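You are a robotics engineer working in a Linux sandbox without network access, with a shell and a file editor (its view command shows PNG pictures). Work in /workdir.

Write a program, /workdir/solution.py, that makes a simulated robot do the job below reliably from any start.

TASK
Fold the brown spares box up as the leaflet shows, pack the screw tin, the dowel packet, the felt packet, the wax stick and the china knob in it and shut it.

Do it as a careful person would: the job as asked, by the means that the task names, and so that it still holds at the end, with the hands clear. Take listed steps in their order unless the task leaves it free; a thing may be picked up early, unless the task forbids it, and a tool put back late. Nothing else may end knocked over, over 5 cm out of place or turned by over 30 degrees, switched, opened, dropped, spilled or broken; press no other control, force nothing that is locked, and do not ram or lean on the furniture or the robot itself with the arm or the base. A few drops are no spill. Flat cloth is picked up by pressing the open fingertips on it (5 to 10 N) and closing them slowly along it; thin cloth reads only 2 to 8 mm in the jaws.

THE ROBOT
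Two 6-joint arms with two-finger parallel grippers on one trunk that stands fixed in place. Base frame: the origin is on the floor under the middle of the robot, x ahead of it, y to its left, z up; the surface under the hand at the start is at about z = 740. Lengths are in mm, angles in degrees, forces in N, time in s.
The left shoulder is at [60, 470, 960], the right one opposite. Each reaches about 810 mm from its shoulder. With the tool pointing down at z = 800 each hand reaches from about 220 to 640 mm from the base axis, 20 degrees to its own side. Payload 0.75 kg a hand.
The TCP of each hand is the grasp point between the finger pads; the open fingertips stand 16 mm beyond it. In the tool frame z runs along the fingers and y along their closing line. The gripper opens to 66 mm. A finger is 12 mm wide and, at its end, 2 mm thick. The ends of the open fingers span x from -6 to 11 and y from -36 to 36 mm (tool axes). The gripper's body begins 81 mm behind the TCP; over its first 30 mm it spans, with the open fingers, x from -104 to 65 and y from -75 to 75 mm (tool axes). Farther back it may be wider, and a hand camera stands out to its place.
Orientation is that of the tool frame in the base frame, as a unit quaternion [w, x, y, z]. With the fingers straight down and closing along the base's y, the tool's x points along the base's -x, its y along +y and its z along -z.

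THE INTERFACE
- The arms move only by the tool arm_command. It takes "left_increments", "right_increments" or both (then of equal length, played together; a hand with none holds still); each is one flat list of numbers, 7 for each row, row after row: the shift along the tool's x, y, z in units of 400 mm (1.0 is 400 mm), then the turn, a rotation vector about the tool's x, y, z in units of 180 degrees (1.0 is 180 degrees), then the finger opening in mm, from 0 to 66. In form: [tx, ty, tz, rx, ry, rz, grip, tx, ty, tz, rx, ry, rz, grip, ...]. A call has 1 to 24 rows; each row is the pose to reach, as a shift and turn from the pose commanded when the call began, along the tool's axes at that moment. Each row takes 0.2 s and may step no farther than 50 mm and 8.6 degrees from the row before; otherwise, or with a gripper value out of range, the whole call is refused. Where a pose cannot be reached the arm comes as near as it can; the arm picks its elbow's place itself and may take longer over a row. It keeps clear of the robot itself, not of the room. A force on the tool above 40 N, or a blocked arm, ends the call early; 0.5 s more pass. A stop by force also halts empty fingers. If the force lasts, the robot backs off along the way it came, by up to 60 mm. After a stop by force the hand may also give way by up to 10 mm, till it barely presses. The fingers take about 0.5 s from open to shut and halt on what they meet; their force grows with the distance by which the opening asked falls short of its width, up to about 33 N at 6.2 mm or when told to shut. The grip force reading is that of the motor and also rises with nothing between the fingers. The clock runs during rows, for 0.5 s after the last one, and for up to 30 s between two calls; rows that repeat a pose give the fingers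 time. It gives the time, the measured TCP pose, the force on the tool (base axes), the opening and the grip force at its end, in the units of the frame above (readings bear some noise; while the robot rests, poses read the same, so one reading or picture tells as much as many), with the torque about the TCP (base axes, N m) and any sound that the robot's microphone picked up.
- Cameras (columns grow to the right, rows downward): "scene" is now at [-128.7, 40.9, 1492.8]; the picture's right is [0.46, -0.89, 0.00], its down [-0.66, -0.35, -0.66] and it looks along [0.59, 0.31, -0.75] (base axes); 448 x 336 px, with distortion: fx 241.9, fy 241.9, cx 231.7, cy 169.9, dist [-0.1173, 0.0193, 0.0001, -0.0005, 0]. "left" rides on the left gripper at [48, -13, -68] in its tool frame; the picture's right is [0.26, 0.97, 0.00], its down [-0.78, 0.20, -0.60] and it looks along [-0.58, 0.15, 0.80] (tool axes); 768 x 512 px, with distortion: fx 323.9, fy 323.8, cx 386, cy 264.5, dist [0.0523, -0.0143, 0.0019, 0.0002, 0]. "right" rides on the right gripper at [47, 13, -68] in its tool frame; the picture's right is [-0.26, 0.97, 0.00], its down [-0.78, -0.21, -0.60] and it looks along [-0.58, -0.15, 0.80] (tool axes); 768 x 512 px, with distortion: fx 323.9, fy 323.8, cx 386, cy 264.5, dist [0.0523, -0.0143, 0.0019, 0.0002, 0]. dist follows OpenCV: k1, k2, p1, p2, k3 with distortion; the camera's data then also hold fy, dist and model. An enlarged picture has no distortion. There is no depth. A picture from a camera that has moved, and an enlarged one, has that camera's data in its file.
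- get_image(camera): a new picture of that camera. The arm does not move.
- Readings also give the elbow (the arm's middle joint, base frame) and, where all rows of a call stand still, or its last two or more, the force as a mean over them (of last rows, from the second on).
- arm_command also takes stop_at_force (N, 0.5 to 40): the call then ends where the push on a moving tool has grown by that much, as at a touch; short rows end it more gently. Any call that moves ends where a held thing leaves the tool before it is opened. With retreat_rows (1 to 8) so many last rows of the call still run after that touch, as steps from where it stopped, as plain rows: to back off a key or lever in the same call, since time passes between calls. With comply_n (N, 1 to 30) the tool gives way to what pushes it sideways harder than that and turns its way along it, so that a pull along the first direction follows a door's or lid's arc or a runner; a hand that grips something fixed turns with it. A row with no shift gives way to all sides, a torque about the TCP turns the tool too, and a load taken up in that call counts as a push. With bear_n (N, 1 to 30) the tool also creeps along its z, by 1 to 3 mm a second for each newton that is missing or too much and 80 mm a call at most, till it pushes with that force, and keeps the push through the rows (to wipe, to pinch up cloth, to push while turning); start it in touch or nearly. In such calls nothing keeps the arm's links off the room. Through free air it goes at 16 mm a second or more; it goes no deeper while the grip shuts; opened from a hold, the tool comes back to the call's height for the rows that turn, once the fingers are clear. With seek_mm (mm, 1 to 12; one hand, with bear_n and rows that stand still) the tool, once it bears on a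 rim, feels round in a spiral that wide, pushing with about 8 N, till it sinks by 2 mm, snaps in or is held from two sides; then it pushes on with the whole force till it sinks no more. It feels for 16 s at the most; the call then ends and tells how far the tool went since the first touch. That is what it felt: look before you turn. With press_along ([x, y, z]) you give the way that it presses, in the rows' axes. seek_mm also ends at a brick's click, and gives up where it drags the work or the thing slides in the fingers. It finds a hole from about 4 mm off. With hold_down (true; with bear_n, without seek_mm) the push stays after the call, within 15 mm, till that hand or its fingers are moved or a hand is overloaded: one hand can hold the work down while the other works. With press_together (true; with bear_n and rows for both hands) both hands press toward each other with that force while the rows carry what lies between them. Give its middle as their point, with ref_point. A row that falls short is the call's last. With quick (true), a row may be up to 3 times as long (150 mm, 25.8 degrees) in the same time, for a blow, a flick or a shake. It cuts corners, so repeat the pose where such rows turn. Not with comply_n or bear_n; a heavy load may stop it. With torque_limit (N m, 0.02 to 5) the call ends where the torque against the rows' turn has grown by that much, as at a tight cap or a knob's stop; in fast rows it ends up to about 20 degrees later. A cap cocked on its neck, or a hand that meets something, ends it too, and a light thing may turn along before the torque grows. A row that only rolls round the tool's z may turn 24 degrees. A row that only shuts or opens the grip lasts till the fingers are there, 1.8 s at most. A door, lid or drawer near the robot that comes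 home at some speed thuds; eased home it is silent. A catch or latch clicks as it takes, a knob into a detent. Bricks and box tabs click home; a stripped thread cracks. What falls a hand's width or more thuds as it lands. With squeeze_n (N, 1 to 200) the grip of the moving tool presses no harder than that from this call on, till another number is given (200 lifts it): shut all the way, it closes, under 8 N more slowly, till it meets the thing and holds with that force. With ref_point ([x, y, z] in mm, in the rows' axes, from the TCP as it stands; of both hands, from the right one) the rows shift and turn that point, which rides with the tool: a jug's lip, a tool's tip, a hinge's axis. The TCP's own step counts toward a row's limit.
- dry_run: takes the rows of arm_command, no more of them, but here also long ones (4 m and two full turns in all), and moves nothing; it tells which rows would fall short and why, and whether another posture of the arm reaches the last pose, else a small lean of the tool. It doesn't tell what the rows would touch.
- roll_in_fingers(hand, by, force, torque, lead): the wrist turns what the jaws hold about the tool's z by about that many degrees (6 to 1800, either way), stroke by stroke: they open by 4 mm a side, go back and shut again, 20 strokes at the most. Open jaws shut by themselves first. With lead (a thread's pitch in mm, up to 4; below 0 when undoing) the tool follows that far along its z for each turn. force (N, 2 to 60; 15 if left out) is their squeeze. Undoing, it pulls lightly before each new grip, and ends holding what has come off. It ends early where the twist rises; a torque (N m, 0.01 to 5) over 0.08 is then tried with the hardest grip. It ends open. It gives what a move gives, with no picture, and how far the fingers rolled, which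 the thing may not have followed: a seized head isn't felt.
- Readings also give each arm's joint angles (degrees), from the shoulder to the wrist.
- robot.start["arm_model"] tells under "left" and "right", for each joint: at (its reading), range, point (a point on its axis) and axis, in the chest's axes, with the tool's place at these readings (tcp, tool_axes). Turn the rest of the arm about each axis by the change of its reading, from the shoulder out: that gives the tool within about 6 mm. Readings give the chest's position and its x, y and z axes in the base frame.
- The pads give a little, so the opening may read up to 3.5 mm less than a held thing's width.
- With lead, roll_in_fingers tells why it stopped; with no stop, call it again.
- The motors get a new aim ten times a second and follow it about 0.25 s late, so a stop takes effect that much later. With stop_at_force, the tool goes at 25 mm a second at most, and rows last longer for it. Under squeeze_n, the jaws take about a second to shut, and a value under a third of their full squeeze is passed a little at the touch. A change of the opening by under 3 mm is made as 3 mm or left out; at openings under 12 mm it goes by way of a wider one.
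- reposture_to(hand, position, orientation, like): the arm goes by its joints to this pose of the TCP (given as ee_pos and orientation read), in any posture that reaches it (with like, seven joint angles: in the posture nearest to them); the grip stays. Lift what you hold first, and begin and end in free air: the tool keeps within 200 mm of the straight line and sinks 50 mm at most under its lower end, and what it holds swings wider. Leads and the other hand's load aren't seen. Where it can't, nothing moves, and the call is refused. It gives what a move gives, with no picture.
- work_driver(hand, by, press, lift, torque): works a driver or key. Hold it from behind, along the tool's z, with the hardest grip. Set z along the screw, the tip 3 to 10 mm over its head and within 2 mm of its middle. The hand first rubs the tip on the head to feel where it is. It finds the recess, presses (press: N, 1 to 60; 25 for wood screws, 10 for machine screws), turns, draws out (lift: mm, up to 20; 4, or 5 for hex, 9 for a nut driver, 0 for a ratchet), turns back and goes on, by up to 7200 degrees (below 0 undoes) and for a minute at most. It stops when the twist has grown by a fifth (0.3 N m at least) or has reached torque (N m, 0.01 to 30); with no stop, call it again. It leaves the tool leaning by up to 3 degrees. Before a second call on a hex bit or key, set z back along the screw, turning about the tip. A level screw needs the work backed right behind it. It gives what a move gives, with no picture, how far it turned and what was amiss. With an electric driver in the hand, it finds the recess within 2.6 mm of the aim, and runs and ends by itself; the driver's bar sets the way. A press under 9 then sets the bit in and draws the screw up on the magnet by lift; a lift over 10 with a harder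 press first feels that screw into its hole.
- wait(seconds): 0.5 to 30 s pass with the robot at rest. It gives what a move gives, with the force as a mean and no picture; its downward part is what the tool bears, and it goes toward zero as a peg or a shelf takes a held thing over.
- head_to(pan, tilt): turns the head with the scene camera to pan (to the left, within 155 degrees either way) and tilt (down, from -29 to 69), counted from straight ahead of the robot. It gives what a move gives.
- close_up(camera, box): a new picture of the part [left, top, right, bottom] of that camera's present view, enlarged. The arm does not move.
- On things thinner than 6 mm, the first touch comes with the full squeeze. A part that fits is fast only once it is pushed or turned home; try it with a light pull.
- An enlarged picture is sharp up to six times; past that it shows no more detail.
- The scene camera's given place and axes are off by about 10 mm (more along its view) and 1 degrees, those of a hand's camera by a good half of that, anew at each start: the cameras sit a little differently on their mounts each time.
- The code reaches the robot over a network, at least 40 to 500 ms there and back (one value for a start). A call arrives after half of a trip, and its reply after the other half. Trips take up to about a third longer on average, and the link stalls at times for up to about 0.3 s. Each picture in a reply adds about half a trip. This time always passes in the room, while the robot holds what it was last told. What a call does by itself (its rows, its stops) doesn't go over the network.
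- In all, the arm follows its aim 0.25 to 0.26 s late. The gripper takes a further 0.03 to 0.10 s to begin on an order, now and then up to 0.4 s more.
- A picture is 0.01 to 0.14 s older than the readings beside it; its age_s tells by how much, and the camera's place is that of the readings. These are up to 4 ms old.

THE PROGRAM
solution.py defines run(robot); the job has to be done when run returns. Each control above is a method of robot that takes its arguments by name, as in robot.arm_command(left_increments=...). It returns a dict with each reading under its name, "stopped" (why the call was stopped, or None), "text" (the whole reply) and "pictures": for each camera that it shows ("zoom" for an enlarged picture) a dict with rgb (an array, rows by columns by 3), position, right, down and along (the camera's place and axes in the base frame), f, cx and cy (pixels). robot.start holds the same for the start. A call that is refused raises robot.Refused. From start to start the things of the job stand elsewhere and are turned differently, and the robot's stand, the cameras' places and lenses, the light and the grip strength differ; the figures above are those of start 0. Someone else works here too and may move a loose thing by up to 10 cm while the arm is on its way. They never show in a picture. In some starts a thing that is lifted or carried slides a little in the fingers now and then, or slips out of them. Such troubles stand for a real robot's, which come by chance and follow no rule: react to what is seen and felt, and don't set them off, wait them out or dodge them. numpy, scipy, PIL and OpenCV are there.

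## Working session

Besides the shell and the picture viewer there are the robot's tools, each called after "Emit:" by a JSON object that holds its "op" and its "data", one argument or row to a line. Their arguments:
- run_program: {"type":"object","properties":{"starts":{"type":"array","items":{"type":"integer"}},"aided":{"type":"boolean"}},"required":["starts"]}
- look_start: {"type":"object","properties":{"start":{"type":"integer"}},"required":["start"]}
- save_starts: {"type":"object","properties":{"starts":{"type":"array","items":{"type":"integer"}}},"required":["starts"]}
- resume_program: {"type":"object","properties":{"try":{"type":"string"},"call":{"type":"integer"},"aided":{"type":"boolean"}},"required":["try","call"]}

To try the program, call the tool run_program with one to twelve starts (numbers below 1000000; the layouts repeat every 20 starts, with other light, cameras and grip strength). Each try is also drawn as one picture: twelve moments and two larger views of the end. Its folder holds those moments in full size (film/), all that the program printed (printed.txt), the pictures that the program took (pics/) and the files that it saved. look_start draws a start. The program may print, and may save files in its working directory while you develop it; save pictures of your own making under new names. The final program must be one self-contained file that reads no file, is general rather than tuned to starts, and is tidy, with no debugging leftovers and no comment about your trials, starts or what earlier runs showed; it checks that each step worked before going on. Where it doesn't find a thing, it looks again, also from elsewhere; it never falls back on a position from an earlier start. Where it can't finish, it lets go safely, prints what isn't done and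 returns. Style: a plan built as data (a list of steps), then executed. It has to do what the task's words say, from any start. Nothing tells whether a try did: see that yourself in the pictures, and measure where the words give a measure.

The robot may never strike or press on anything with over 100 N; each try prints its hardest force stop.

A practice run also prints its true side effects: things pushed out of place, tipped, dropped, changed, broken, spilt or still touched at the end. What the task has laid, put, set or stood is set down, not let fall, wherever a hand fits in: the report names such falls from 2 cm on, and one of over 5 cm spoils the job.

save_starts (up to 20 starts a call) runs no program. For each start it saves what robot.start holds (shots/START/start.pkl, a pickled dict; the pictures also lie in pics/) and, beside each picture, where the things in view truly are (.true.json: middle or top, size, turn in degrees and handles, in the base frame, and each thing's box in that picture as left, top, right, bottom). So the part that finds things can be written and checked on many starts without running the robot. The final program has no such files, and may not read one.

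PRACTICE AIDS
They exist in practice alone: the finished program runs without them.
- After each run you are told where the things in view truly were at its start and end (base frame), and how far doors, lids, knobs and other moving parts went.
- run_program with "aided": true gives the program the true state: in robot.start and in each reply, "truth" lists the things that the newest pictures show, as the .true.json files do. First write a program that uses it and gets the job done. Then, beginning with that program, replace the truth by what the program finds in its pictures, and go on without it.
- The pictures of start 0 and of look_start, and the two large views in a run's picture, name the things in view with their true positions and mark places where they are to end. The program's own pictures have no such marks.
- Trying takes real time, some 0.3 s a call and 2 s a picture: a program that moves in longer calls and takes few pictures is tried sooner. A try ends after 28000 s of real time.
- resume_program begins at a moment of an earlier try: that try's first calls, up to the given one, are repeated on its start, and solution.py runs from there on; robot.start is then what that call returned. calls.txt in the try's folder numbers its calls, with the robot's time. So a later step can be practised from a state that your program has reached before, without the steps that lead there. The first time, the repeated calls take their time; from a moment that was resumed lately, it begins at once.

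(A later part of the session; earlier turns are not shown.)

```bash
cd /workdir && cat dev/g_job.py
```

```text
# ---------------------------------------------------------------- the job

SIGHT = unit([-.21, .055, 1.085])
PARKED = {'left': pose(DOWN, (330, 560, 1080)), 'right': pose(DOWN, (350, -450, 1000))}
# Each view: the camera's place, the point looked at and the turn of the hand, about the middle of what is looked at.
CALIBRATION_VIEWS = [
    ((-120, 0, 330), (-60, 0), -15), ((-200, -60, 260), (20, 0), -15), ((50, 40, 260), (-90, 0), -15),
    ((0, -150, 300), (0, -100), 75), ((0, -230, 240), (0, -20), 75), ((-150, 60, 260), (20, 130), 75),
    ((20, 0, 300), (-10, 0), 140), ((-120, 120, 260), (0, 0), 140), ((-60, -170, 260), (0, 0), -150),
    ((-160, -50, 260), (20, -100), -105), ((0, 200, 280), (0, 140), -105), ((0, 250, 240), (0, 30), -105)]
BOX_VIEWS = [((-170, -50, 330), (-50, 0), -15), ((-10, 150, 320), (60, 60), -15), ((20, -190, 290), (0, -70), 75)]
TRAY_VIEWS = [((0, 160, 300), (0, 60), -105), ((-160, 40, 300), (-60, 15), -15), ((0, 200, 300), (0, 0), 75)]
PART_VIEWS = [((0, 50, 280), (0, 0), -105), ((-70, 0, 280), (0, 0), -15)]
OTHER_VIEWS = [((-160, 170, 330), (0, 0), 120), ((-160, 120, 330), (-60, 50), -60), ((-120, -90, 360), (0, 0), 30)]
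ROLLED = {'front wall': 88, 'wall top': 85, 'left side': 90, 'right side': 90, 'left front ear': 90, 'right front ear': 90}
SHUT = {'back wall': 90, 'lid': 90, 'lid flap': 88, 'left lid wing': 90, 'right lid wing': 90}


def view_pose(arm, eye, target, turn):
    """The hand's pose that shows the target in the part of the picture that the fingers leave free."""
    R = rz(turn) @ DOWN
    now, wanted = R @ SIGHT, unit(target - eye)
    R = from_rotvec(unit(np.cross(now, wanted)) * math.degrees(math.acos(min(1, now @ wanted)))) @ R
    return at(R, arm.mount[:3, 3], eye)


def views_of(box, name):
    """Views from outside that show best how far a panel is folded, the best one first."""
    _, _, way, outline = PANELS[name]
    middle = apply(inv(box.pose) @ box.panels()[name], (*np.mean(outline, 0), 0))
    for lean, turn in itertools.product((28, 15, 0), (-15, 165) if way[0] else (75, -105)):
        back = np.array([*(np.array(way) * cs(lean)[1]), cs(lean)[0]])
        yield middle + 270 * back, (middle - middle[2] * back)[:2], turn


class Job:
    """The steps of the job. Each looks at what it has done, tries again if need be, and tells whether it worked."""

    def __init__(self, robot):
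        self.robot = robot
        self.arm = Arm(robot, 'left')
        self.box = self.first = self.edge = self.tray = self.tray_home = None
        self.loose, self.parts = set(), {}

    def picture(self):
        self.arm.wait(.5)
        return View(self.robot.get_image(camera='left')['pictures']['left'], self.arm)

    def pictures_from(self, origin, spots):
        for eye, target, turn in spots:
            T = view_pose(self.arm, apply(origin, eye), apply(origin, (*target, 0)), turn + yaw_of(origin))
            if self.arm.room(T) > 3:
                self.arm.travel(T, height=min(T[2, 3], TABLE + 190))
                yield self.picture()

    def attempt(self, move, *args):
        try:
            move(self.arm, *args)
        except (Trouble, self.robot.Refused) as trouble:
            print(f'Trying again: {trouble}')
            self.arm.let_go()

    def work(self, move, name, *args):
        """Makes a move across a crease, with the hand set as suits the arm's joints best."""
        best, crease = -99, None
        for tilt, turn in itertools.product((0, 5, -5, 10, -10), (1, -1)):
            if best < 25 - 1.5 * abs(tilt):
                trial = Crease(self.box, name, turn, tilt)
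                score = min(25, Ghost(self.arm).rehearse(move, trial, *args)) - 1.5 * abs(tilt)
                if score > best:
                    best, crease = score, trial
        if crease:
            stance(crease, best)
            self.attempt(move, crease, *args)
        else:
            print(f'The {name} is out of reach')

    def find_blank(self):
        Arm(self.robot, 'right').swing(PARKED['right'])
        scene = View(self.robot.start['pictures']['scene'])
        for pan in (20, 40, 30):
            self.box, found = find_blank(scene)
            if found > .4:
                self.edge = table_edge(scene, self.box) - self.box.x
                return True
            self.arm.swing(PARKED['left'])
            self.robot.head_to(pan=pan, tilt=52)
            scene = View(self.robot.get_image(camera='scene')['pictures']['scene'])
        return False

    def fit_camera(self, view):
        grips = [view]
        for opening in (45, 25):
            self.arm.path([(self.arm.aim, opening)], hold=4)
            grips.append(self.picture())
        self.arm.path([(self.arm.aim, OPEN)], hold=3)
        self.arm.mount = fit_mount('left', grips)

    def calibrate(self):
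        """Fits the errors of the arm's readings to views of the flat blank from all round."""
        for reach in (90, 160, 160):
            self.arm.offset, self.arm.shift, views = np.zeros(6), np.zeros(3), []
            for view in self.pictures_from(pose(np.eye(3), apply(self.box.pose, (0, 60, 0))), CALIBRATION_VIEWS):
                if not views:
                    self.fit_camera(view)
                    self.box = search_place([view], self.box, reach, np.arange(-reach / 9, reach / 9 + 1, 2), 5)
                views.append(view)
                self.box, _ = refine(views, self.box, (30, 18, 10, 6, 3) if len(views) < 6 else (8, 4), arm=self.arm)
            self.box, found = refine(views, self.box, (4, 3, 2), arm=self.arm)
            note(self.arm, 'calibrated %.2f' % found)
            if found > .7:
                self.first, self.edge = self.box, self.edge + self.box.x
                return True
        return False

    def look(self, ranges=None, v=0):
        """Finds the box again. ranges holds the creases that were just worked, with the angles that they may have."""
        ranges, views = ranges or {}, []
        self.loose |= set(ranges)
        for name in list(ranges)[:1]:
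            views += itertools.islice(self.pictures_from(self.box.pose, views_of(self.box, name)), 1)
        for spots in (BOX_VIEWS, OTHER_VIEWS):
            views += self.pictures_from(self.box.pose @ pose(np.eye(3), (0, v, 0)), spots)
            box, found = track(views, self.box, ranges, self.loose)
            seen(self, views, box, found, ranges)
            if found > .5:
                self.box = box
                return
        raise Trouble('the box does not look as it should')

    def centre(self, dy, within):
        """Slides the box by a standing wall to where there is room round it, if it has strayed from there."""
        walls = ['front wall'] if self.box['inner wall'] > 80 else [w for w in ('left side', 'right side') if self.box[w] > 58]
        goal = (self.edge + 180, self.first.y + dy, 0)
        for _ in range(3 * bool(walls)):
            if math.dist(goal[:2], (self.box.x, self.box.y)) < within and abs(self.box.yaw) < 3 + within / 6:
                return True
            self.work(slide, walls[0], self.box.placed(*goal))
            self.box = self.box.placed(*goal)
            self.look()
        return False

    def raise_flap(self, name, top, least):
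        """Folds a panel toward top, over and over, till it springs back no farther than to least."""
        for _ in range(10):
            if self.box[name] >= least:
                return True
            self.centre(-50 if 'lid' in name else 10, 30)
            if self.box[name] < 7:
                self.work(lift, name)
            else:
                self.work(squeeze, name, self.box[name], top)
            if 'side' in name and self.box[name] > 45:
                self.loose |= {ear for ear in HINGES if PANELS[ear][0] == name}
            self.look({name: (-3, 100)}, 190 if 'lid' in name else 0)
        return self.box[name] >= least - 5

    def raise_sides(self):
        """Begins with the side that has the more room for the hand."""
        order = ('left side', 'right side')[::1 if self.box.x - self.edge > 180 else -1]
        return all(self.raise_flap(name, 150, 79) for name in order) and self.centre(10, 20)

    def fold_ear(self, name):
        for _ in range(4):
            if self.box[name] >= 74:
                return True
            self.centre(10, 60)
            self.attempt(sweep_ear, self.box, name)
            self.look({name: (-12, 110)})
        return self.box[name] >= 50

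    def square_side(self, name):
        for _ in range(3):
            if self.box[name] >= 83:
                return True
            self.work(squeeze, name, self.box[name], 95)
            self.look({name: (40, 100)})
        return self.box[name] >= 80

    def roll_front(self):
        """Rolls the front wall over. It is fast when it stays upright and its tabs have clicked."""
        clicks = self.arm.clicks
        for _ in range(4):
            self.work(roll_over, 'front wall')
            self.box = self.box.folded({**ROLLED, 'inner wall': 95})
            self.look({'front wall': (50, 92), 'inner wall': (0, 100)})
            if self.box['front wall'] > 84:
                self.box = self.box.folded({**ROLLED, 'front wall': 90, 'inner wall': 95})
                self.work(press_roll, 'front wall')
                if self.arm.clicks > clicks:
                    break
                self.look()
        self.loose = {'left back ear', 'right back ear'}
        return self.box['front wall'] > 84

    def crease_back(self):
        for _ in range(3):
            self.work(tip_up, 'front wall')
            self.look({'back wall': (0, 70), 'lid': (-3, 12)})
            if self.box['back wall'] > 18:
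                return True
        return False

    def others(self, name):
        """What else stands round a part."""
        return [part for part in self.parts.values() if part.name != name] + [self.tray, walls_of(self.box)]

    def survey(self):
        """Finds the tray and the parts that are still on it or near it."""
        near, views = self.tray or Part('tray', self.first.x - 10, self.first.y - 360), []
        wanted = [name for name in SPOTS if name not in self.parts or not lies_in(self.parts[name], self.box)]
        for spots, least in ((TRAY_VIEWS, .68), (OTHER_VIEWS, .45)):
            views += self.pictures_from(pose(np.eye(3), near.pose[:3, 3]), spots)
            self.tray, sure = find_tray(views, near, 160)
            near = self.tray if sure > .6 else near
            self.parts = {name: part for name, part in self.parts.items() if name not in wanted}
            for name in wanted:
                part, found = find_part(views, Part(name, near.x, near.y), 240, self.others(name))
                seen_part(self, views, part, found)
                if found > least:
                    self.parts[name] = part
            seen_part(self, views, self.tray, sure)
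            if sure > .6 and len(self.parts) == len(SPOTS):
                return True
        return False

    def seek(self, name):
        """Finds a part round the place where it should be, and else wherever it is."""
        near, views = self.parts[name], []
        for spots, reach, least in ((PART_VIEWS, 45, .62), (OTHER_VIEWS, 210, .45)):
            views += self.pictures_from(pose(np.eye(3), near.pose[:3, 3]), spots)
            part, sure = find_part(views, near, reach, self.others(name))
            seen_part(self, views, part, sure)
            if sure > least:
                self.parts[name] = part
                return True
        del self.parts[name]
        return self.survey()

    def shift_tray(self, shift):
        tray = self.tray
        self.attempt(slide_tray, tray, shift, list(self.parts.values()) + [walls_of(self.box)])
        self.tray = tray.placed(tray.x + shift[0], tray.y + shift[1], tray.yaw)
        return self.survey()

    def move_part(self, arm, part, grasp, opening):
        """Takes a part to the box, if it is still where it was seen. One that is far off is only brought nearer."""
        arm.travel(moved(grasp, Z * 75), opening, TABLE + 150)
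        view = self.picture()
        there = search_place([view], part, 6, [0], 1)
        seen_part(self, [view], there, outline_seen([view], there))
        if outline_seen([view], there) < .5:
            return
        grasp = moved(grasp, there.pose[:3, 3] - part.pose[:3, 3])
        if -grasp[2, 2] < cs(17)[0]:
            goal = nearer_spot(part.placed(part.x, part.y, bearing(grasp[:2, 1]) - 90), self.others(part.name))
        else:
            goal = free_spot(part, self.box, [other for other in self.parts.values() if lies_in(other, self.box)])
        try:
            pick_up(arm, part, grasp, opening)
            carry(arm, grasp, setting_down(grasp, goal), walls_of(self.box))
        finally:
            self.parts[part.name] = part.placed(*apply(arm.now, TIP)[:2], goal.yaw)

    def pack(self, name):
        for _ in range(6):
            part = self.parts[name]
            if lies_in(part, self.box):
                return True
            grasp = best_grasp(self.arm, part, self.others(name), 10 if self.tray_home is None else 35)
            if grasp:
                self.attempt(self.move_part, part, *grasp)
                found = self.seek(name)
            else:
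                self.tray_home = self.tray_home or self.tray
                found = self.shift_tray(tray_shift(self.tray, self.box, self.edge))
            if not found:
                break
        return False

    def return_tray(self):
        for _ in range(3):
            shift = (self.tray_home or self.tray).pose[:3, 3] - self.tray.pose[:3, 3]
            if np.linalg.norm(shift) < 15:
                return True
            self.shift_tray(shift)
        return False

    def shut(self):
        self.look()
        self.work(shut_lid, 'back wall')
        self.box, self.loose = self.box.folded(SHUT), set()
        self.look({'back wall': (24, 96), 'lid': (0, 96)})
        return self.box['back wall'] > 84 and self.box['back wall'] + self.box['lid'] > 176

    def park(self):
        self.arm.travel(PARKED['left'])
        return True


PLAN = [
    ('find the blank', Job.find_blank),
    ('calibrate the arm', Job.calibrate),
    ('raise the sides', Job.raise_sides),
    ('fold the left back ear in', Job.fold_ear, 'left back ear'),
    ('fold the right back ear in', Job.fold_ear, 'right back ear'),
    ('fold the left front ear in', Job.fold_ear, 'left front ear'),
    ('fold the right front ear in', Job.fold_ear, 'right front ear'),
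    ('crease the top of the front wall', Job.raise_flap, 'wall top', 150, 80),
    ('raise the front wall', Job.raise_flap, 'front wall', 115, 58),
    ('square the left side', Job.square_side, 'left side'),
    ('square the right side', Job.square_side, 'right side'),
    ('roll the front wall over the ears', Job.roll_front),
    ('crease the flap', Job.raise_flap, 'lid flap', 122, 64),
    ('crease the left wing', Job.raise_flap, 'left lid wing', 150, 85),
    ('crease the right wing', Job.raise_flap, 'right lid wing', 150, 85),
    ('put the box back in its place', Job.centre, 20, 14),
    ('crease the back wall', Job.crease_back),
    ('find the parts', Job.survey),
    *((f'pack the {name}', Job.pack, name) for name in SPOTS),
    ('put the tray back', Job.return_tray),
    ('shut the lid', Job.shut),
    ('take the hand away', Job.park),
]
```

```bash
cd /workdir && cat dev/a_base.py dev/b_arm.py
```

```text
"""Folds the spares box, packs the five parts in it and shuts it.

Lengths are in mm, angles in degrees, forces in N. Poses are 4 x 4 matrices in the robot's base frame.
"""
import copy
import itertools
import math
import re

import cv2
import numpy as np
from scipy.ndimage import gaussian_filter1d
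from scipy.optimize import least_squares
from scipy.spatial.transform import Rotation

TABLE = 740.0
X, Y, Z = np.eye(3)


class Trouble(Exception):
    """A step can't go on as planned."""


# ---------------------------------------------------------------- geometry

def cs(a):
    return math.cos(math.radians(a)), math.sin(math.radians(a))


def heading(a):
    return np.array(cs(a))


def bearing(v):
    return math.degrees(math.atan2(v[1], v[0]))


def wrapped(a, period=360):
    return (a + period / 2) % period - period / 2


def rx(a):
    c, s = cs(a)
    return np.array([[1, 0, 0], [0, c, -s], [0, s, c]])


def ry(a):
    c, s = cs(a)
    return np.array([[c, 0, s], [0, 1, 0], [-s, 0, c]])


def rz(a):
    c, s = cs(a)
    return np.array([[c, -s, 0], [s, c, 0], [0, 0, 1]])


def unit(v):
    v = np.asarray(v, float)
    return v / np.maximum(np.linalg.norm(v, axis=-1, keepdims=True), 1e-9)


def dot(a, b):
    return (a * b).sum(-1)


def rotvec(R):
    return np.degrees(Rotation.from_matrix(R).as_rotvec())


def from_rotvec(v):
    return Rotation.from_rotvec(np.radians(v)).as_matrix()


def frame(z, y):
    z = unit(z)
    y = unit(np.asarray(y, float) - z * (z @ y))
    return np.column_stack([np.cross(y, z), y, z])


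def pose(R, p=(0, 0, 0)):
    T = np.eye(4)
    T[:3, :3], T[:3, 3] = R, p
    return T


def inv(T):
    return pose(T[:3, :3].T, -T[:3, :3].T @ T[:3, 3])


def apply(T, P):
    return np.asarray(P, float) @ T[:3, :3].T + T[:3, 3]


def at(R, point, target):
    """The pose with the axes R that brings one of its points to the target."""
    return pose(R, np.asarray(target, float) - R @ np.asarray(point, float))


def moved(T, shift):
    return pose(T[:3, :3], T[:3, 3] + shift)


def nudge(x):
    return pose(from_rotvec(x[:3]), x[3:6])


def blend(A, B, s):
    turn = rotvec(A[:3, :3].T @ B[:3, :3])
    return pose(A[:3, :3] @ from_rotvec(s * turn), A[:3, 3] + s * (B[:3, 3] - A[:3, 3]))


def gap(A, B):
    """Distance and angle between two poses."""
    return np.linalg.norm(A[:3, 3] - B[:3, 3]), np.linalg.norm(rotvec(A[:3, :3].T @ B[:3, :3]))


def yaw_of(T):
    return bearing(T[:2, 0])


def in_polygon(polygon, P):
    a = np.asarray(polygon, float)
    b = np.roll(a, -1, 0)
    x, y = P[:, :1], P[:, 1:2]
    left = x < a[:, 0] + (y - a[:, 1]) * (b[:, 0] - a[:, 0]) / (b[:, 1] - a[:, 1] + 1e-9)
    return (((a[:, 1] > y) != (b[:, 1] > y)) & left).sum(1) % 2 == 1


# ---------------------------------------------------------------- the arms

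SIDE = {'left': -1, 'right': 1}
Q_LOW = np.array([-175, -104, 2, -175, -105, -175.0])
Q_HIGH = np.array([175, 70, 178, 175, 126, 175.0])
ELBOW_BEND, LINK, HAND = 59.55, 300.0, 199.7
TOOL_AXES = np.array([[0, 0, 1], [0, 1, 0], [-1, 0, 0.0]])
DOWN = frame(-Z, Y)
OPEN = 66.0
TIP = np.array([3.3, 0, 16])
FULL_GRIP = 200
MOUNT = {name: pose(frame([-.577, -.153 * m, .802], [-.778, -.205 * m, -.597]), [47.4, 12.5 * m, -68.4])
         for name, m in SIDE.items()}


def shoulder(name):
    return np.array([60, -470.0 * SIDE[name], 960])


def chain(name, q):
    """The tool's pose, and a point and the direction of each joint's axis."""
    m, S = SIDE[name], shoulder(name)
    R1 = rz(m * q[0])
    R2 = R1 @ ry(q[1])
    R3 = R2 @ ry(q[2] - 90)
    R4 = R3 @ rx(m * q[3])
    R5 = R4 @ ry(q[4])
    R6 = R5 @ rx(m * q[5])
    E = S + R2 @ [ELBOW_BEND, 0, LINK]
    W = E + R3[:, 0] * LINK
    axes = np.array([m * Z, R1[:, 1], R1[:, 1], m * R3[:, 0], R4[:, 1], m * R5[:, 0]])
    return pose(R6 @ TOOL_AXES, W + R6[:, 0] * HAND), np.array([S, S, E, W, W, W]), axes


def fk(name, q):
    return chain(name, q)[0]


def ik(name, T, near=None):
    m, R6 = SIDE[name], T[:3, :3] @ TOOL_AXES.T
    d = T[:3, 3] - HAND * R6[:, 0] - shoulder(name)
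    a, b, span = math.hypot(ELBOW_BEND, LINK), LINK, np.linalg.norm(d)
    if not 80 < span < a + b - 0.01:
        return None
    q1, up = bearing(d), bearing([math.hypot(d[0], d[1]), d[2]])
    q2 = 90 - up - math.degrees(math.acos((a * a + span * span - b * b) / (2 * a * span))) - bearing([LINK, ELBOW_BEND])
    q3 = 90 - up + math.degrees(math.acos((b * b + span * span - a * a) / (2 * b * span))) - q2
    M = (rz(q1) @ ry(q2 + q3 - 90)).T @ R6
    q5 = math.degrees(math.acos(np.clip(M[0, 0], -1, 1)))
    both = [np.array([m * q1, q2, q3, m * bearing([-s * M[2, 0], s * M[1, 0]]), s * q5,
                      m * bearing([s * M[0, 2], s * M[0, 1]])]) for s in (1, -1)]
    return both[0] if near is None else min(both, key=lambda q: np.abs(q - near)[3:].sum())


def lead(name, q, way, push=None):
    """How far the soft joints must be told beyond q to get there against sag and friction, and to push with a force."""
    T, P, A = chain(name, q)
    masses = [((P[1] + P[2]) / 2, 0.8, 1), ((P[2] + P[3]) / 2, 0.7, 2), (0.6 * P[3] + 0.4 * T[:3, 3], 0.8, 5)]
    weight = sum(-9.81e-3 * mass * np.cross(A, p - P)[:, 2] * (np.arange(6) <= link) for p, mass, link in masses)
    friction = np.array([.2, .6, .5, .1, .15, .03])
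    torque = friction * way
    if push is not None:
        torque = torque + np.cross(A, T[:3, 3] - P) @ push / 1000
    side = np.clip(torque / friction, -1, 1)
    play = np.array([.19, .42 + .09 * abs(weight[1]), .41, .17, .22, .18])
    sag = np.array([0, .15, 0, 0, 0, 0]) + np.array([0, .17, .145, .5, .55, 0]) * weight
    return side * play - sag + (torque - friction * side) / np.array([3.5, 6.5, 6.5, .9, 1.8, .5])


def margin(q):
    return min(*(q - Q_LOW), *(Q_HIGH - q), 168 - q[2])


class Slipped(Trouble):
    """What the hand carried has left it."""


class Arm:
    """One arm, moved in true poses: the errors of its readings and the give of its joints are allowed for."""

    def __init__(self, robot, name):
        self.robot, self.name = robot, name
        self.offset, self.shift, self.mount = np.zeros(6), np.zeros(3), MOUNT[name]
        self.way, self.extra_press = np.zeros(6), 0.0
        self.carrying, self.clicks = False, 0
        self.take(robot.start)
        self.sent, self.aim_q, self.grip = self.q.copy(), self.q.copy(), self.width

    def take(self, reply):
        q = np.delete(reply[self.name + '_joint angles'], 2)
        T, P, A = chain(self.name, q)
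        J = np.radians(np.cross(A, T[:3, 3] - P).T)
        self.q = q + J.T @ np.linalg.solve(J @ J.T + 16 * np.eye(3), np.array(reply[self.name + '_ee_pos']) - T[:3, 3])
        self.width, self.force = reply[self.name + '_grip_width'], np.array(reply[self.name + '_ft_force'])
        self.clicks += 'click' in reply['text']
        self.reply = reply

    def true(self, q):
        return moved(fk(self.name, q + self.offset), self.shift)

    @property
    def now(self):
        return self.true(self.q)

    @property
    def aim(self):
        return self.true(self.aim_q)

    def joints(self, T, near=None):
        q = ik(self.name, moved(T, -self.shift), None if near is None else near + self.offset)
        return None if q is None else q - self.offset

    def room(self, *poses):
        """How far the joints stay from their limits on the way through the poses; below 0 where that can't be gone."""
        q, least = None, 999
        for T in poses:
            q = self.joints(T, q)
            if q is None:
                return -999
            least = min(least, margin(q))
        return least

    def wait(self, seconds):
        self.take(self.robot.wait(seconds=seconds))

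    def swing(self, T):
        """Goes to a pose in free air by the joints."""
        q = self.joints(T)
        if q is None:
            raise Trouble('a pose is out of reach')
        way = np.sign(q - self.q)
        sent = q + lead(self.name, q, way)
        C = fk(self.name, sent)
        reply = self.robot.reposture_to(hand=self.name, position=C[:3, 3].tolist(),
                                        orientation=np.roll(Rotation.from_matrix(C[:3, :3]).as_quat(), 1).tolist(),
                                        like=np.insert(sent, 2, 0).tolist())
        self.sent, self.aim_q, self.way = sent, q, way
        self.heed(reply)

    def heed(self, reply):
        """Takes in a move's reply. Gives the row at which a released grip cut it short, if it did."""
        self.take(reply)
        if not reply['stopped']:
            return None
        self.sent = self.q.copy()
        row = re.search(r'row (\d+).*held thing', reply['stopped'])
        if row and not self.carrying:
            return int(row.group(1))
        self.aim_q = self.q.copy()
        raise (Slipped if row else Trouble)(reply['stopped'])

    def send(self, rows, **options):
        """Plays rows of (joint angles, opening)."""
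        while rows:
            start, q0, g0, flat, ends = inv(fk(self.name, self.sent)), self.sent, self.grip, [], []
            for q, g in rows:
                mm, deg = gap(fk(self.name, q0), fk(self.name, q))
                n = max(1, math.ceil(mm / 45), math.ceil(deg / 8))
                if ends and ends[-1] + n > 24:
                    break
                for f in np.arange(1, n + 1) / n:
                    D = start @ fk(self.name, q0 + (q - q0) * f)
                    flat += [*(D[:3, 3] / 400), *(rotvec(D[:3, :3]) / 180), min(OPEN, max(0, g0 + (g - g0) * f))]
                q0, g0 = q, g
                ends.append(len(flat) // 7)
            reply = self.robot.arm_command(**{self.name + '_increments': [float(a) for a in flat]}, **options)
            self.sent, self.grip = q0, g0
            cut = self.heed(reply)
            done = len(ends) if cut is None else sum(end < cut for end in ends)
            self.grip = g0 if cut is None else rows[done][1]
            rows = rows[done:]

    def path(self, points, mm=25, deg=6.5, hold=1, push=None, **options):
        """Goes in straight lines through poses, or (pose, opening) pairs, at so many mm and degrees a row."""
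        rows, A, g0, q, turned_at = [], self.aim, self.grip, self.aim_q, self.aim_q
        for point in points:
            B, g = point if isinstance(point, tuple) else (point, g0)
            far, round_by = gap(A, B)
            n = max(1, math.ceil(far / mm - 1e-6), math.ceil(round_by / deg - 1e-6))
            todo = [(i / n, 1 / n) for i in range(n, 0, -1)]
            while todo:
                f, step = todo.pop()
                ahead = self.joints(blend(A, B, f), q)
                if ahead is None or (ahead < Q_LOW).any() or (ahead > Q_HIGH).any():
                    raise Trouble('a path leaves the reach of the arm')
                if abs(ahead[3] - q[3]) > 6 and step > .02 / n:
                    todo += [(f, step / 2), (f - step / 2, step / 2)]
                    continue
                q = ahead
                going = np.abs(q - turned_at) > 0.08
                self.way, turned_at = np.where(going, np.sign(q - turned_at), self.way), np.where(going, q, turned_at)
                rows.append((q + lead(self.name, q, self.way, push), g0 + (g - g0) * f))
            A, g0 = B, g
        self.aim_q = q
        self.send(rows + rows[-1:] * hold, **options)

    def bear(self, points, force, **options):
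        """Runs through the points pressing down, and corrects the press by what is felt on the way."""
        for i in range(0, len(points), 3):
            self.path(points[i:i + 3], hold=0, push=-Z * (force + self.extra_press), **options)
            self.extra_press = np.clip(self.extra_press + .6 * (force - self.force[2]), -10, 12)

    def close(self, T, force):
        """Shuts the fingers at a pose and waits till they have come to rest."""
        self.path([(T, 0)], hold=4, squeeze_n=force)
        for _ in range(8):
            before = self.width
            self.wait(.5)
            if before - self.width < .4:
                break

    def rise(self, by):
        self.path([moved(self.aim, Z * by)], hold=0)

    def travel(self, T, opening=OPEN, height=TABLE + 190):
        """Goes up to a safe height, over, and down to the pose."""
        self.extra_press = 0.0
        over = moved(T, Z * max(0, height - T[2, 3]))
        if self.aim[2, 3] < height - 1:
            self.path([(moved(self.aim, Z * (height - self.aim[2, 3])), opening)], mm=35, hold=0)
        self.swing(over)
        if over[2, 3] > T[2, 3] or self.grip != opening:
            self.path([(T, opening)], mm=30)

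    def let_go(self):
        """Opens the hand and draws it back and up from wherever it is."""
        self.carrying = False
        for _ in range(3):
            T = self.aim
            back = moved(T, 8 * Z - 12 * T[:3, 2])
            try:
                return self.path([(back, OPEN), moved(back, 40 * Z - 50 * T[:3, 2])], mm=8, squeeze_n=FULL_GRIP)
            except Trouble:
                continue


class Ghost(Arm):
    """A stand-in for an arm that goes through a move in thought only."""

    def __init__(self, arm):
        vars(self).update(vars(arm), robot=None, least=999)

    def wait(self, seconds):
        pass

    def swing(self, T):
        self.q = self.aim_q = self.joints(T)
        if self.room(T) < 0:
            raise Trouble('a pose is out of reach')

    def send(self, rows, **options):
        self.q = self.aim_q
        for q, self.grip in rows:
            self.least, self.width = min(self.least, margin(q)), self.grip

    def rehearse(self, move, *args):
        """How far the joints would stay from their limits; below 0 where the move can't be made."""
        try:
            move(self, *args)
        except Trouble:
            return -999
        return self.least
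```

```bash
cd /workdir && cat dev/c_box.py dev/f_fold.py
```

```text
# ---------------------------------------------------------------- the box

CARD, HALF_U, HALF_V, WALL, ROLL, LID, FLAP = 2.8, 96.4, 81.6, 55.0, 6.8, 153.6, 47.0


def mirrored(half):
    return half + [(-u, v) for u, v in reversed(half)]


def flipped(polygon, su, sv):
    return [(su * u, sv * v) for u, v in polygon]


EAR = [(99.3, 78.2), (149.9, 78.2), (149.9, 118), (140.5, 138.4), (99.3, 138.4)]
WING = [(92.3, 143), (97.5, 143), (110.5, 150.5), (122, 163), (131.5, 178), (139.3, 194.5), (139.3, 265.2),
        (94, 283), (92.3, 283)]
SIDE_WALL = [(96.4, -78.2), (151.7, -78.2), (151.7, 78.2), (96.4, 78.2)]
# For each panel, in the flat blank (u across, v toward the lid): its parent, a point of its crease,
# the way it points from there, and its outline.
PANELS = {
    'base': (None, None, None, mirrored([(96.4, -81.6), (96.4, 81.6)])),
    'left side': ('base', (-96.4, 0), (-1, 0), flipped(SIDE_WALL, -1, 1)),
    'right side': ('base', (96.4, 0), (1, 0), SIDE_WALL),
    'left front ear': ('left side', (0, -78.2), (0, -1), flipped(EAR, -1, -1)),
    'right front ear': ('right side', (0, -78.2), (0, -1), flipped(EAR, 1, -1)),
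    'left back ear': ('left side', (0, 78.2), (0, 1), flipped(EAR, -1, 1)),
    'right back ear': ('right side', (0, 78.2), (0, 1), EAR),
    'front wall': ('base', (0, -81.6), (0, -1), mirrored([(96.4, -81.6), (96.4, -136.6)])),
    'wall top': ('front wall', (0, -136.6), (0, -1), mirrored([(93.8, -136.6), (93.8, -143.4)])),
    'inner wall': ('wall top', (0, -143.4), (0, -1), mirrored(
        [(93.8, -143.4), (91, -196.8), (71.2, -196.8), (69.7, -199.8), (36.6, -199.8), (35, -196.8)])),
    'back wall': ('base', (0, 81.6), (0, 1), mirrored([(96.4, 81.6), (96.4, 136.4)])),
    'lid': ('back wall', (0, 136.4), (0, 1), mirrored([(92.3, 136.4), (92.3, 290)])),
    'left lid wing': ('lid', (-92.3, 0), (-1, 0), flipped(WING, -1, 1)),
    'right lid wing': ('lid', (92.3, 0), (1, 0), WING),
    'lid flap': ('lid', (0, 290), (0, 1), mirrored([(87.6, 290), (75.8, 337)])),
}
NAMES = list(PANELS)
HINGES = NAMES[1:]


def lineage(name):
    return [] if name is None else [name] + lineage(PANELS[name][0])


def hinge_axis(name):
    way = PANELS[name][2]
    return np.array([way[1], -way[0], 0.0])


def edge_samples(step=5.0):
    """Points along the panels' edges: panel, place, direction, outward normal, and 1 for a cut or 0 for a crease."""
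    rows = []
    for k, name in enumerate(NAMES):
        polygon = np.array(PANELS[name][3], float)
        for a, b in zip(polygon, np.roll(polygon, -1, 0)):
            d = unit(b - a)
            n = np.array([d[1], -d[0]])
            if in_polygon(polygon, ((a + b) / 2 + .3 * n)[None])[0]:
                n = -n
            count = round(np.linalg.norm(b - a) / step)
            for p in a + np.outer((np.arange(count) + .5) / max(count, 1), b - a):
                beside = [o for o in NAMES if o != name and in_polygon(PANELS[o][3], (p + .5 * n)[None])[0]]
                if not any(PANELS[o][0] == name for o in beside):
                    rows.append((k, *p, *d, *n, PANELS[name][0] not in beside))
    return np.array(rows)


EDGES = edge_samples()
CARRIES = {name: np.array([name in lineage(other) for other in NAMES]) for name in NAMES}


class Box:
    """Where the box lies and how far each crease is folded."""

    def __init__(self, x, y, yaw, angles=None):
        self.x, self.y, self.yaw = x, y, yaw
        self.angles = dict(angles or dict.fromkeys(HINGES, 0.0))
        self.pose = pose(rz(yaw), (x, y, TABLE + CARD / 2))

    def __getitem__(self, name):
        return self.angles[name]

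    def placed(self, x, y, yaw):
        return Box(x, y, yaw, self.angles)

    def folded(self, angles):
        return Box(self.x, self.y, self.yaw, {**self.angles, **angles})

    def edges(self, view, panels=None):
        _, P, _, normal, bare = seen_edges(view, self, panels)
        return P, normal, bare

    def panels(self):
        """For each panel, the pose that takes its flat coordinates into the room."""
        T = {'base': self.pose}
        for name in HINGES:
            parent, point, way, _ = PANELS[name]
            R = ry(-way[0] * self[name]) if way[0] else rx(way[1] * self[name])
            T[name] = T[parent] @ at(R, (*point, 0), (*point, 0))
        return T


def first_hit(panels, eye, rays):
    """The multiple of each ray at which it first meets a panel."""
    best = np.full(len(rays), np.inf)
    for name, T in panels.items():
        o, d = (eye - T[:3, 3]) @ T[:3, :3], rays @ T[:3, :3]
        s = -o[2] / (d[:, 2] + 1e-9)
        hit = (s > 0) & (s < best) & in_polygon(PANELS[name][3], o[:2] + s[:, None] * d[:, :2])
        best[hit] = s[hit]
    return best


# ---------------------------------------------------------------- folding

class Crease:
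    """The upright plane across a crease that lies on the table: s runs outward from the crease, z up.

    The hand closes in that plane, turned either way round (1 or -1) and tilted out of it by some degrees.
    """

    def __init__(self, box, name, turn, tilt):
        _, point, way, outline = PANELS[name]
        self.box, self.name, self.turn, self.tilt = box, name, turn, tilt
        self.length = {'wall top': 60.2, 'front wall': 56.4 + ROLL * cs(box['wall top'])[0]}.get(
            name, ((np.array(outline) - point) @ way).max())
        self.deepest = 45 if name == 'wall top' else self.length + 3
        self.out = box.pose[:3, :3] @ (*way, 0)
        self.origin = apply(box.pose, (point[0], 222 if 'wing' in name else point[1], 5 * abs(cs(tilt)[1])))
        if name in ('wall top', 'front wall', 'lid flap'):
            self.origin += 10 * turn * np.cross(Z, self.out)

    def tool(self, lean, opening, tip, finger):
        """The pose with the inner (-1) or outer (1) fingertip at tip, the hand leaning inward."""
        c, s = cs(lean)
        return at(frame(s * self.out - c * Z, self.out * self.turn) @ ry(self.tilt), TIP + Y * finger * self.turn * opening / 2,
                  self.origin + self.out * tip[0] + Z * tip[1])

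    def read(self, arm, finger):
        p = apply(arm.now, TIP + Y * finger * self.turn * arm.width / 2) - self.origin
        return np.array([p @ self.out, p[2]])

    def edge(self, angle, side=1.5):
        """The flap's far edge, so much to the outer side of the card's middle."""
        return self.length * heading(angle) + side * heading(angle - 90)


def touch(arm, crease, lean, tip, finger):
    """Sets one fingertip down lightly and tells the height at which it is read there."""
    arm.path([crease.tool(lean, OPEN, (tip[0], tip[1] + 5), finger)], hold=0)
    arm.path([crease.tool(lean, OPEN, (tip[0], tip[1] - 1), finger)], mm=2, push=-Z * 6, hold=2)
    return crease.read(arm, finger)[1]


def lift(arm, c, by=42, press=16):
    """Starts a flat flap: one finger pins the card behind the crease, the other takes the flap up by its edge."""
    n = c.length
    arm.travel(c.tool(2, OPEN, (n + 5 - OPEN, 70), -1))
    on_card = touch(arm, c, 2, (n + 1 - OPEN, 1.4), -1)
    arm.path([c.tool(2, OPEN, (n + 1 - OPEN, 7), -1)], hold=0)
    on_table = touch(arm, c, -6, (n + 7, -1.4), 1)
    level = -math.degrees(math.asin(np.clip((on_card - on_table) / OPEN, -.1, .15)))
    arm.path([c.tool(-6, OPEN, (n + 7, on_table + .4), 1)])
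    arm.path([c.tool(-6, OPEN, (n - 5, on_table + .4), 1)], mm=2)
    edge = c.read(arm, 1)[0]
    pin = np.array([edge - OPEN, on_card])
    arm.path([c.tool(lean, OPEN, (edge, on_table), 1) for lean in (-6, level - .4)], deg=2, push=-Z * 8)
    arm.path([(c.tool(level - .4, OPEN - 1, pin, -1), OPEN - 6)], hold=4, squeeze_n=7, push=-Z * 14)
    inside = arm.width + 1 - n

    def leaning(lean, up=0.0, opening=None):
        ca, sa = cs(lean - level)
        span = inside * ca + math.sqrt(max(0, n * n - (inside * sa) ** 2))
        return c.tool(lean, opening or span, pin + [0, up], -1), opening or span - 6
    arm.path([leaning(level + a) for a in (1, 2, 3.5)], hold=0, push=-Z * press, squeeze_n=7)
    arm.bear([leaning(a) for a in range(3, by + 1, 3)], press)
    arm.wait(2)
    note(arm, 'lifted')
    arm.path([leaning(by * (1 - .7 * f), 8 * f, OPEN) for f in np.linspace(.1, 1, 6)], hold=0, squeeze_n=FULL_GRIP)
    arm.path([c.tool(0, OPEN, pin + [0, 65], -1)])


def squeeze_plan(c, start, pin, top, most=44):
    """Rows of (flap angle, lean, opening) while the outer finger folds the flap toward the pinning one."""
    height, rows = (c.edge(start) - pin)[1], []
    for angle in np.arange(start, max(start, top) + .1):
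        v = c.edge(angle) - pin
        lean = bearing(v) - math.degrees(math.asin(min(1, height / np.linalg.norm(v))))
        if rows and angle > 70 + rows[-1][1]:
            lean = rows[-1][1] + .6
        if rows and lean > most and angle < most + 48:
            break
        lean = min(lean, most)
        across, flare = heading(lean), .098 * (v @ heading(lean + 90))
        if angle < 95 + lean:
            opening = v @ across - flare
        else:
            opening = (c.edge(angle, 0) - pin) @ heading(angle - 90) / (across @ heading(angle - 90))
        if rows and angle > 100 and (c.edge(angle, -1.5) - pin) @ across < -flare - 1:
            break
        rows.append((angle, lean, opening))
    kept = rows[:1]
    for row in rows[1:]:
        if abs(row[1] - kept[-1][1]) >= 4 or abs(row[2] - kept[-1][2]) >= 3.2:
            kept.append(row)
    return np.array(kept + rows[-1:])


def squeeze(arm, c, start, top):
    """Folds a raised flap on, as far as top where the fingers allow it. Tells how far that was."""
    edge = c.edge(start)
    inside = OPEN + .098 * edge[1] - edge[0]
    shift = 3 if inside < c.deepest else 0
    pin = np.array([-min(inside - 1, c.deepest), 1.5])
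    plan = squeeze_plan(c, start, pin, top if pin[0] < -28 else min(top, 122))
    pin[0] -= shift
    over = edge[0] + 7 - OPEN
    arm.travel(c.tool(-1, OPEN, (over, max(70, edge[1] + 12)), -1))
    arm.path([c.tool(-1, OPEN, (over, max(5, edge[1] - 8)), -1)], mm=15, hold=0)
    arm.path([c.tool(-1, OPEN, pin + [0, 3.5], -1)], mm=4)
    arm.path([c.tool(0, OPEN, pin, -1)], mm=2)
    arm.path([c.tool(0, OPEN, pin, -1)], push=-Z * 16)
    for part, grip in ((plan[plan[:, 0] < 100], 9), (plan[plan[:, 0] >= 100], 20)):
        arm.bear([(c.tool(lean, w - 2, pin, -1), max(0, w - 3)) for _, lean, w in part], 20, squeeze_n=grip)
    arm.wait(2)
    reached, lean, w = plan[-1]
    note(arm, 'sq%.0f' % reached)
    arm.path([(c.tool(lean * (1 - .75 * f), w + (OPEN - w) * f, pin, -1), w + (OPEN - w) * f)
              for f in np.linspace(0, 1, 9)], hold=0, push=-Z * 8, squeeze_n=FULL_GRIP)
    arm.path([c.tool(lean * .2, OPEN, pin + [0, 15], -1), c.tool(0, OPEN, (max(-40, pin[0]), 70), -1)])
    return reached


def ear_plan(box, name, top):
    """Rows of (pose, opening, ear angle) while one finger pins the base and the other sweeps the ear round."""
    side, (_, v0), (_, sv), outline = PANELS[name]
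    su, start = np.sign(outline[0][0]), max(0, box[name])
    turn, to_side = -su * sv, inv(box.panels()[side])

    def polar(radius, angle):
        return np.array([su * (HALF_U - radius * cs(angle)[1]), v0 + sv * radius * cs(angle)[0], 1.5])
    room = min(1, (64.5 - 53 * max(0, cs(box[side])[0])) / 70)
    pinned_at = min(start + min(50, math.degrees(math.asin(room))), 105)
    pin, rows = polar(70, pinned_at), []
    for angle in np.arange(start - 40, 170, 2.0):
        across = polar(np.interp(angle - pinned_at, (10, 50), (46, 44)), angle) - pin
        opening = np.linalg.norm(across)
        if opening > OPEN and angle > pinned_at:
            break
        if opening > OPEN + 1.5:
            continue
        opening, (c, s) = min(opening, OPEN), cs(2)
        R = frame(s * unit(across) - c * Z, across * turn) @ ry(np.interp(angle, (52, 80), (14, 0)))
        T = box.pose @ at(R, (-1.7, -turn * opening / 2, 16), pin)
        F = apply(to_side @ T, np.concatenate([finger_corners(opening, turn, d)[4:] for d in range(2, 66, 3)]))
        radius = np.hypot(F[:, 2], F[:, 1] - v0)
        pushed = np.degrees(np.arctan2(F[:, 2], sv * (F[:, 1] - v0)) + 1.4 / radius)
        rows.append((T, opening, np.where(in_polygon(outline, np.column_stack([F[:, 0], v0 + sv * radius])), pushed, -99).max()))
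        if rows[-1][2] >= top:
            break
    return turn, rows


def sweep_ear(arm, box, name, top=148, press=22):
    turn, plan = ear_plan(box, name, top)
    plan = list(itertools.takewhile(lambda row: arm.room(row[0]) > 5, plan))
    if not plan:
        raise Trouble(f'the {name} is out of reach')
    kept = plan[:1]
    for row in plan[1:]:
        if abs(row[1] - kept[-1][1]) >= 3.1 or gap(row[0], kept[-1][0])[1] > 5:
            kept.append(row)
    kept.append(plan[-1])
    T, opening, _ = plan[0]
    aside = T[:3, 1] * turn * [9, 9, 0]
    arm.travel(moved(T, Z * 70 + aside), opening)
    arm.path([moved(T, Z * 40 + aside), moved(T, Z * 8)], mm=10, hold=0, squeeze_n=FULL_GRIP)
    arm.path([T], mm=3)
    arm.path([T], push=-Z * press)
    arm.bear([row[:2] for row in kept], press)
    arm.wait(2)
    note(arm, 'ear%.0f' % plan[-1][2])
    arm.path([row[:2] for row in kept[::-1] if row[2] > .6 * plan[-1][2] - 15] or [arm.aim], push=-Z * 8, hold=0)
    arm.rise(75)


def roll_over(arm, c, spot=42, drag=10, opening=60):
    """Draws the front wall upright by the inner wall, turns that down behind the ears and pinches its tabs home."""
    wall = c.box['front wall']
    roof = wall + c.box['wall top'] + c.box['inner wall']

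    def on_roof(f):
        slope = roof + (180 - roof) * f
        return WALL * heading(wall + (90 - wall) * f) + spot * heading(slope) + 1.4 * heading(slope - 90) - [drag * f, 0]
    arm.travel(c.tool(-6, opening, on_roof(0) + [8, 20], -1), opening)
    arm.path([c.tool(-6, opening, on_roof(0) + [2, 3], -1)], mm=5, squeeze_n=FULL_GRIP)
    arm.path([c.tool(-6, opening, on_roof(f), -1) for f in np.linspace(0, 1, 9)], mm=5, deg=3, hold=0)
    c = copy.copy(c)
    c.origin = c.origin - 5 * c.out
    radius = -ROLL - c.read(arm, -1)[0]

    def turned_down(a):
        tip = np.array([-ROLL, WALL]) + radius * heading(180 + a) + 1.4 * heading(90 + a)
        span = 4 - tip[0] - 2.6 * a / 90
        return c.tool(0, span, tip, -1), span
    for a in (10, 20, 35, 50, 65):
        arm.path([turned_down(a - 5), turned_down(a)], mm=5, deg=3, hold=0, push=-Z * (5 if a < 60 else 0))
    pinch_tabs(arm, c)


def pinch_tabs(arm, c):
    """Pinches the two front walls together at their feet till the tabs have slid over the base to their slots."""
    arm.path([(c.tool(0, 34, (2, z), 1), 34) for z in (12, 4)], mm=5, hold=0, squeeze_n=FULL_GRIP)
    arm.path([(c.tool(0, 26, (2, 4), 1), 24), (c.tool(0, 18, (2, 4), 1), 0)], mm=5, hold=3)
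    for i in range(20):
        if arm.width < 12:
            break
        arm.wait(3)
    note(arm, 'pinch%d' % i)
    arm.path([(arm.aim, 40)], hold=2)
    note(arm, 'open')
    arm.rise(90)


def press_roll(arm, c):
    """Presses on top of the double wall, so that its tabs drop all the way into their slots."""
    spot = np.array([-ROLL + 1.5, WALL + CARD])
    arm.travel(c.tool(0, 0, spot + [0, 25], 1), 0)
    arm.path([c.tool(0, 0, spot + [0, 2], 1)], mm=6, hold=0, squeeze_n=FULL_GRIP)
    arm.path([c.tool(0, 0, spot - [0, 1], 1)], mm=2, push=-Z * 14, hold=4)
    note(arm, 'press')
    arm.rise(40)


def take_wall(arm, c):
    """Pinches a standing wall. Gives the hand's pose in the box's frame."""
    middle = -ROLL / 2 if c.name == 'front wall' else 0
    over = middle + 40 * cs(c.box[c.name])[0]
    arm.travel(c.tool(0, 0, (over, 75), 1), 40)
    arm.path([c.tool(0, 0, (over, 25), 1)], mm=12, hold=0)
    arm.close(c.tool(0, 0, (middle, 25), 1), 12)
    if arm.width > 14:
        raise Trouble(f'the {c.name} is not between the fingers')
    return inv(c.box.pose) @ arm.aim


def release_wall(arm):
    arm.path([(arm.aim, 36)], hold=2, squeeze_n=FULL_GRIP)
    arm.rise(60)


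def slide(arm, c, goal):
    """Slides the box over the table by one of its walls."""
    hold = take_wall(arm, c)
    arm.path([goal.pose @ hold], mm=15, deg=3)
    release_wall(arm)


def tip_up(arm, c, top=100):
    """Creases the back wall, which lies on the table, by tipping the box over it and back."""
    hold = take_wall(arm, c)
    arm.path([(arm.aim, 0)], squeeze_n=FULL_GRIP)
    hinge = np.array([0, HALF_V, 0])
    way = [c.box.pose @ at(rx(-a), hinge, hinge - Z * min(3, .15 * a)) @ hold for a in range(0, top + 1, 5)]
    arm.path(way[1:])
    note(arm, 'tipped')
    arm.path(way[::-1])
    release_wall(arm)


def shut_lid(arm, c):
    """Pushes the lid over with one finger, and with the other folds its flap in behind the front wall."""
    box = c.box

    def on_lid(wall, lid, radius=LID):
        return WALL * heading(wall) + radius * heading(wall + lid) + CARD / 2 * heading(wall + lid - 90)

    def pushing(lean, wall, lid, radius):
        return c.tool(lean, OPEN, on_lid(wall, lid, radius), 1), OPEN

    def pinching(lid, flap, radius=132, down=33):
        back = on_lid(90, lid, radius)
        span = back - (on_lid(90, lid) - CARD / 2 * (heading(lid) - heading(lid + flap)) + down * heading(90 + lid + flap))
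        opening = min(OPEN, np.linalg.norm(span))
        return c.tool(bearing(span), opening, back, 1), opening

    def go(points, tag, **options):
        arm.path(points, mm=10, deg=4, hold=0, **options)
        note(arm, tag)
    wall, flap, end = box['back wall'], box['lid flap'], on_lid(box['back wall'], box['lid'])
    arm.travel(c.tool(-15, OPEN, end + [30, 60], 1), height=TABLE + 260)
    arm.path([c.tool(-20, OPEN, end + [5, -22], 1)], squeeze_n=FULL_GRIP)
    go([c.tool(-20, OPEN, on_lid(a, 8) - [8, 20], 1) for a in np.linspace(wall, max(wall, 55), 4)], 'b55')
    go([pushing(-20, 65, 10, 138), pushing(-15, 78, 11, 137), pushing(-10, 90, 13, 136)], 'b90')
    go([pushing(-8, 90, a, 136) for a in range(20, 46, 5)], 'l45')
    go([pushing(-12, 90, 55, 135), pinching(58, flap - 27, 134, 36), pinching(60, flap - 12, 133, 34)], 'over')
    go([pinching(np.interp(a, (75, 112), (61, 66)), a) for a in (*np.linspace(flap, 112, 7), 112, 112)], 'flap')
    go([pinching(a, 112) for a in (69, 72, 76)], 'in')
    go([pushing(15, 90, 77, 132)] * 2 + [pushing(8, 90, a, 132) for a in (83, 91, 91, 91)], 'shut')
    arm.path([moved(arm.aim, Z * 100)], mm=8)
```

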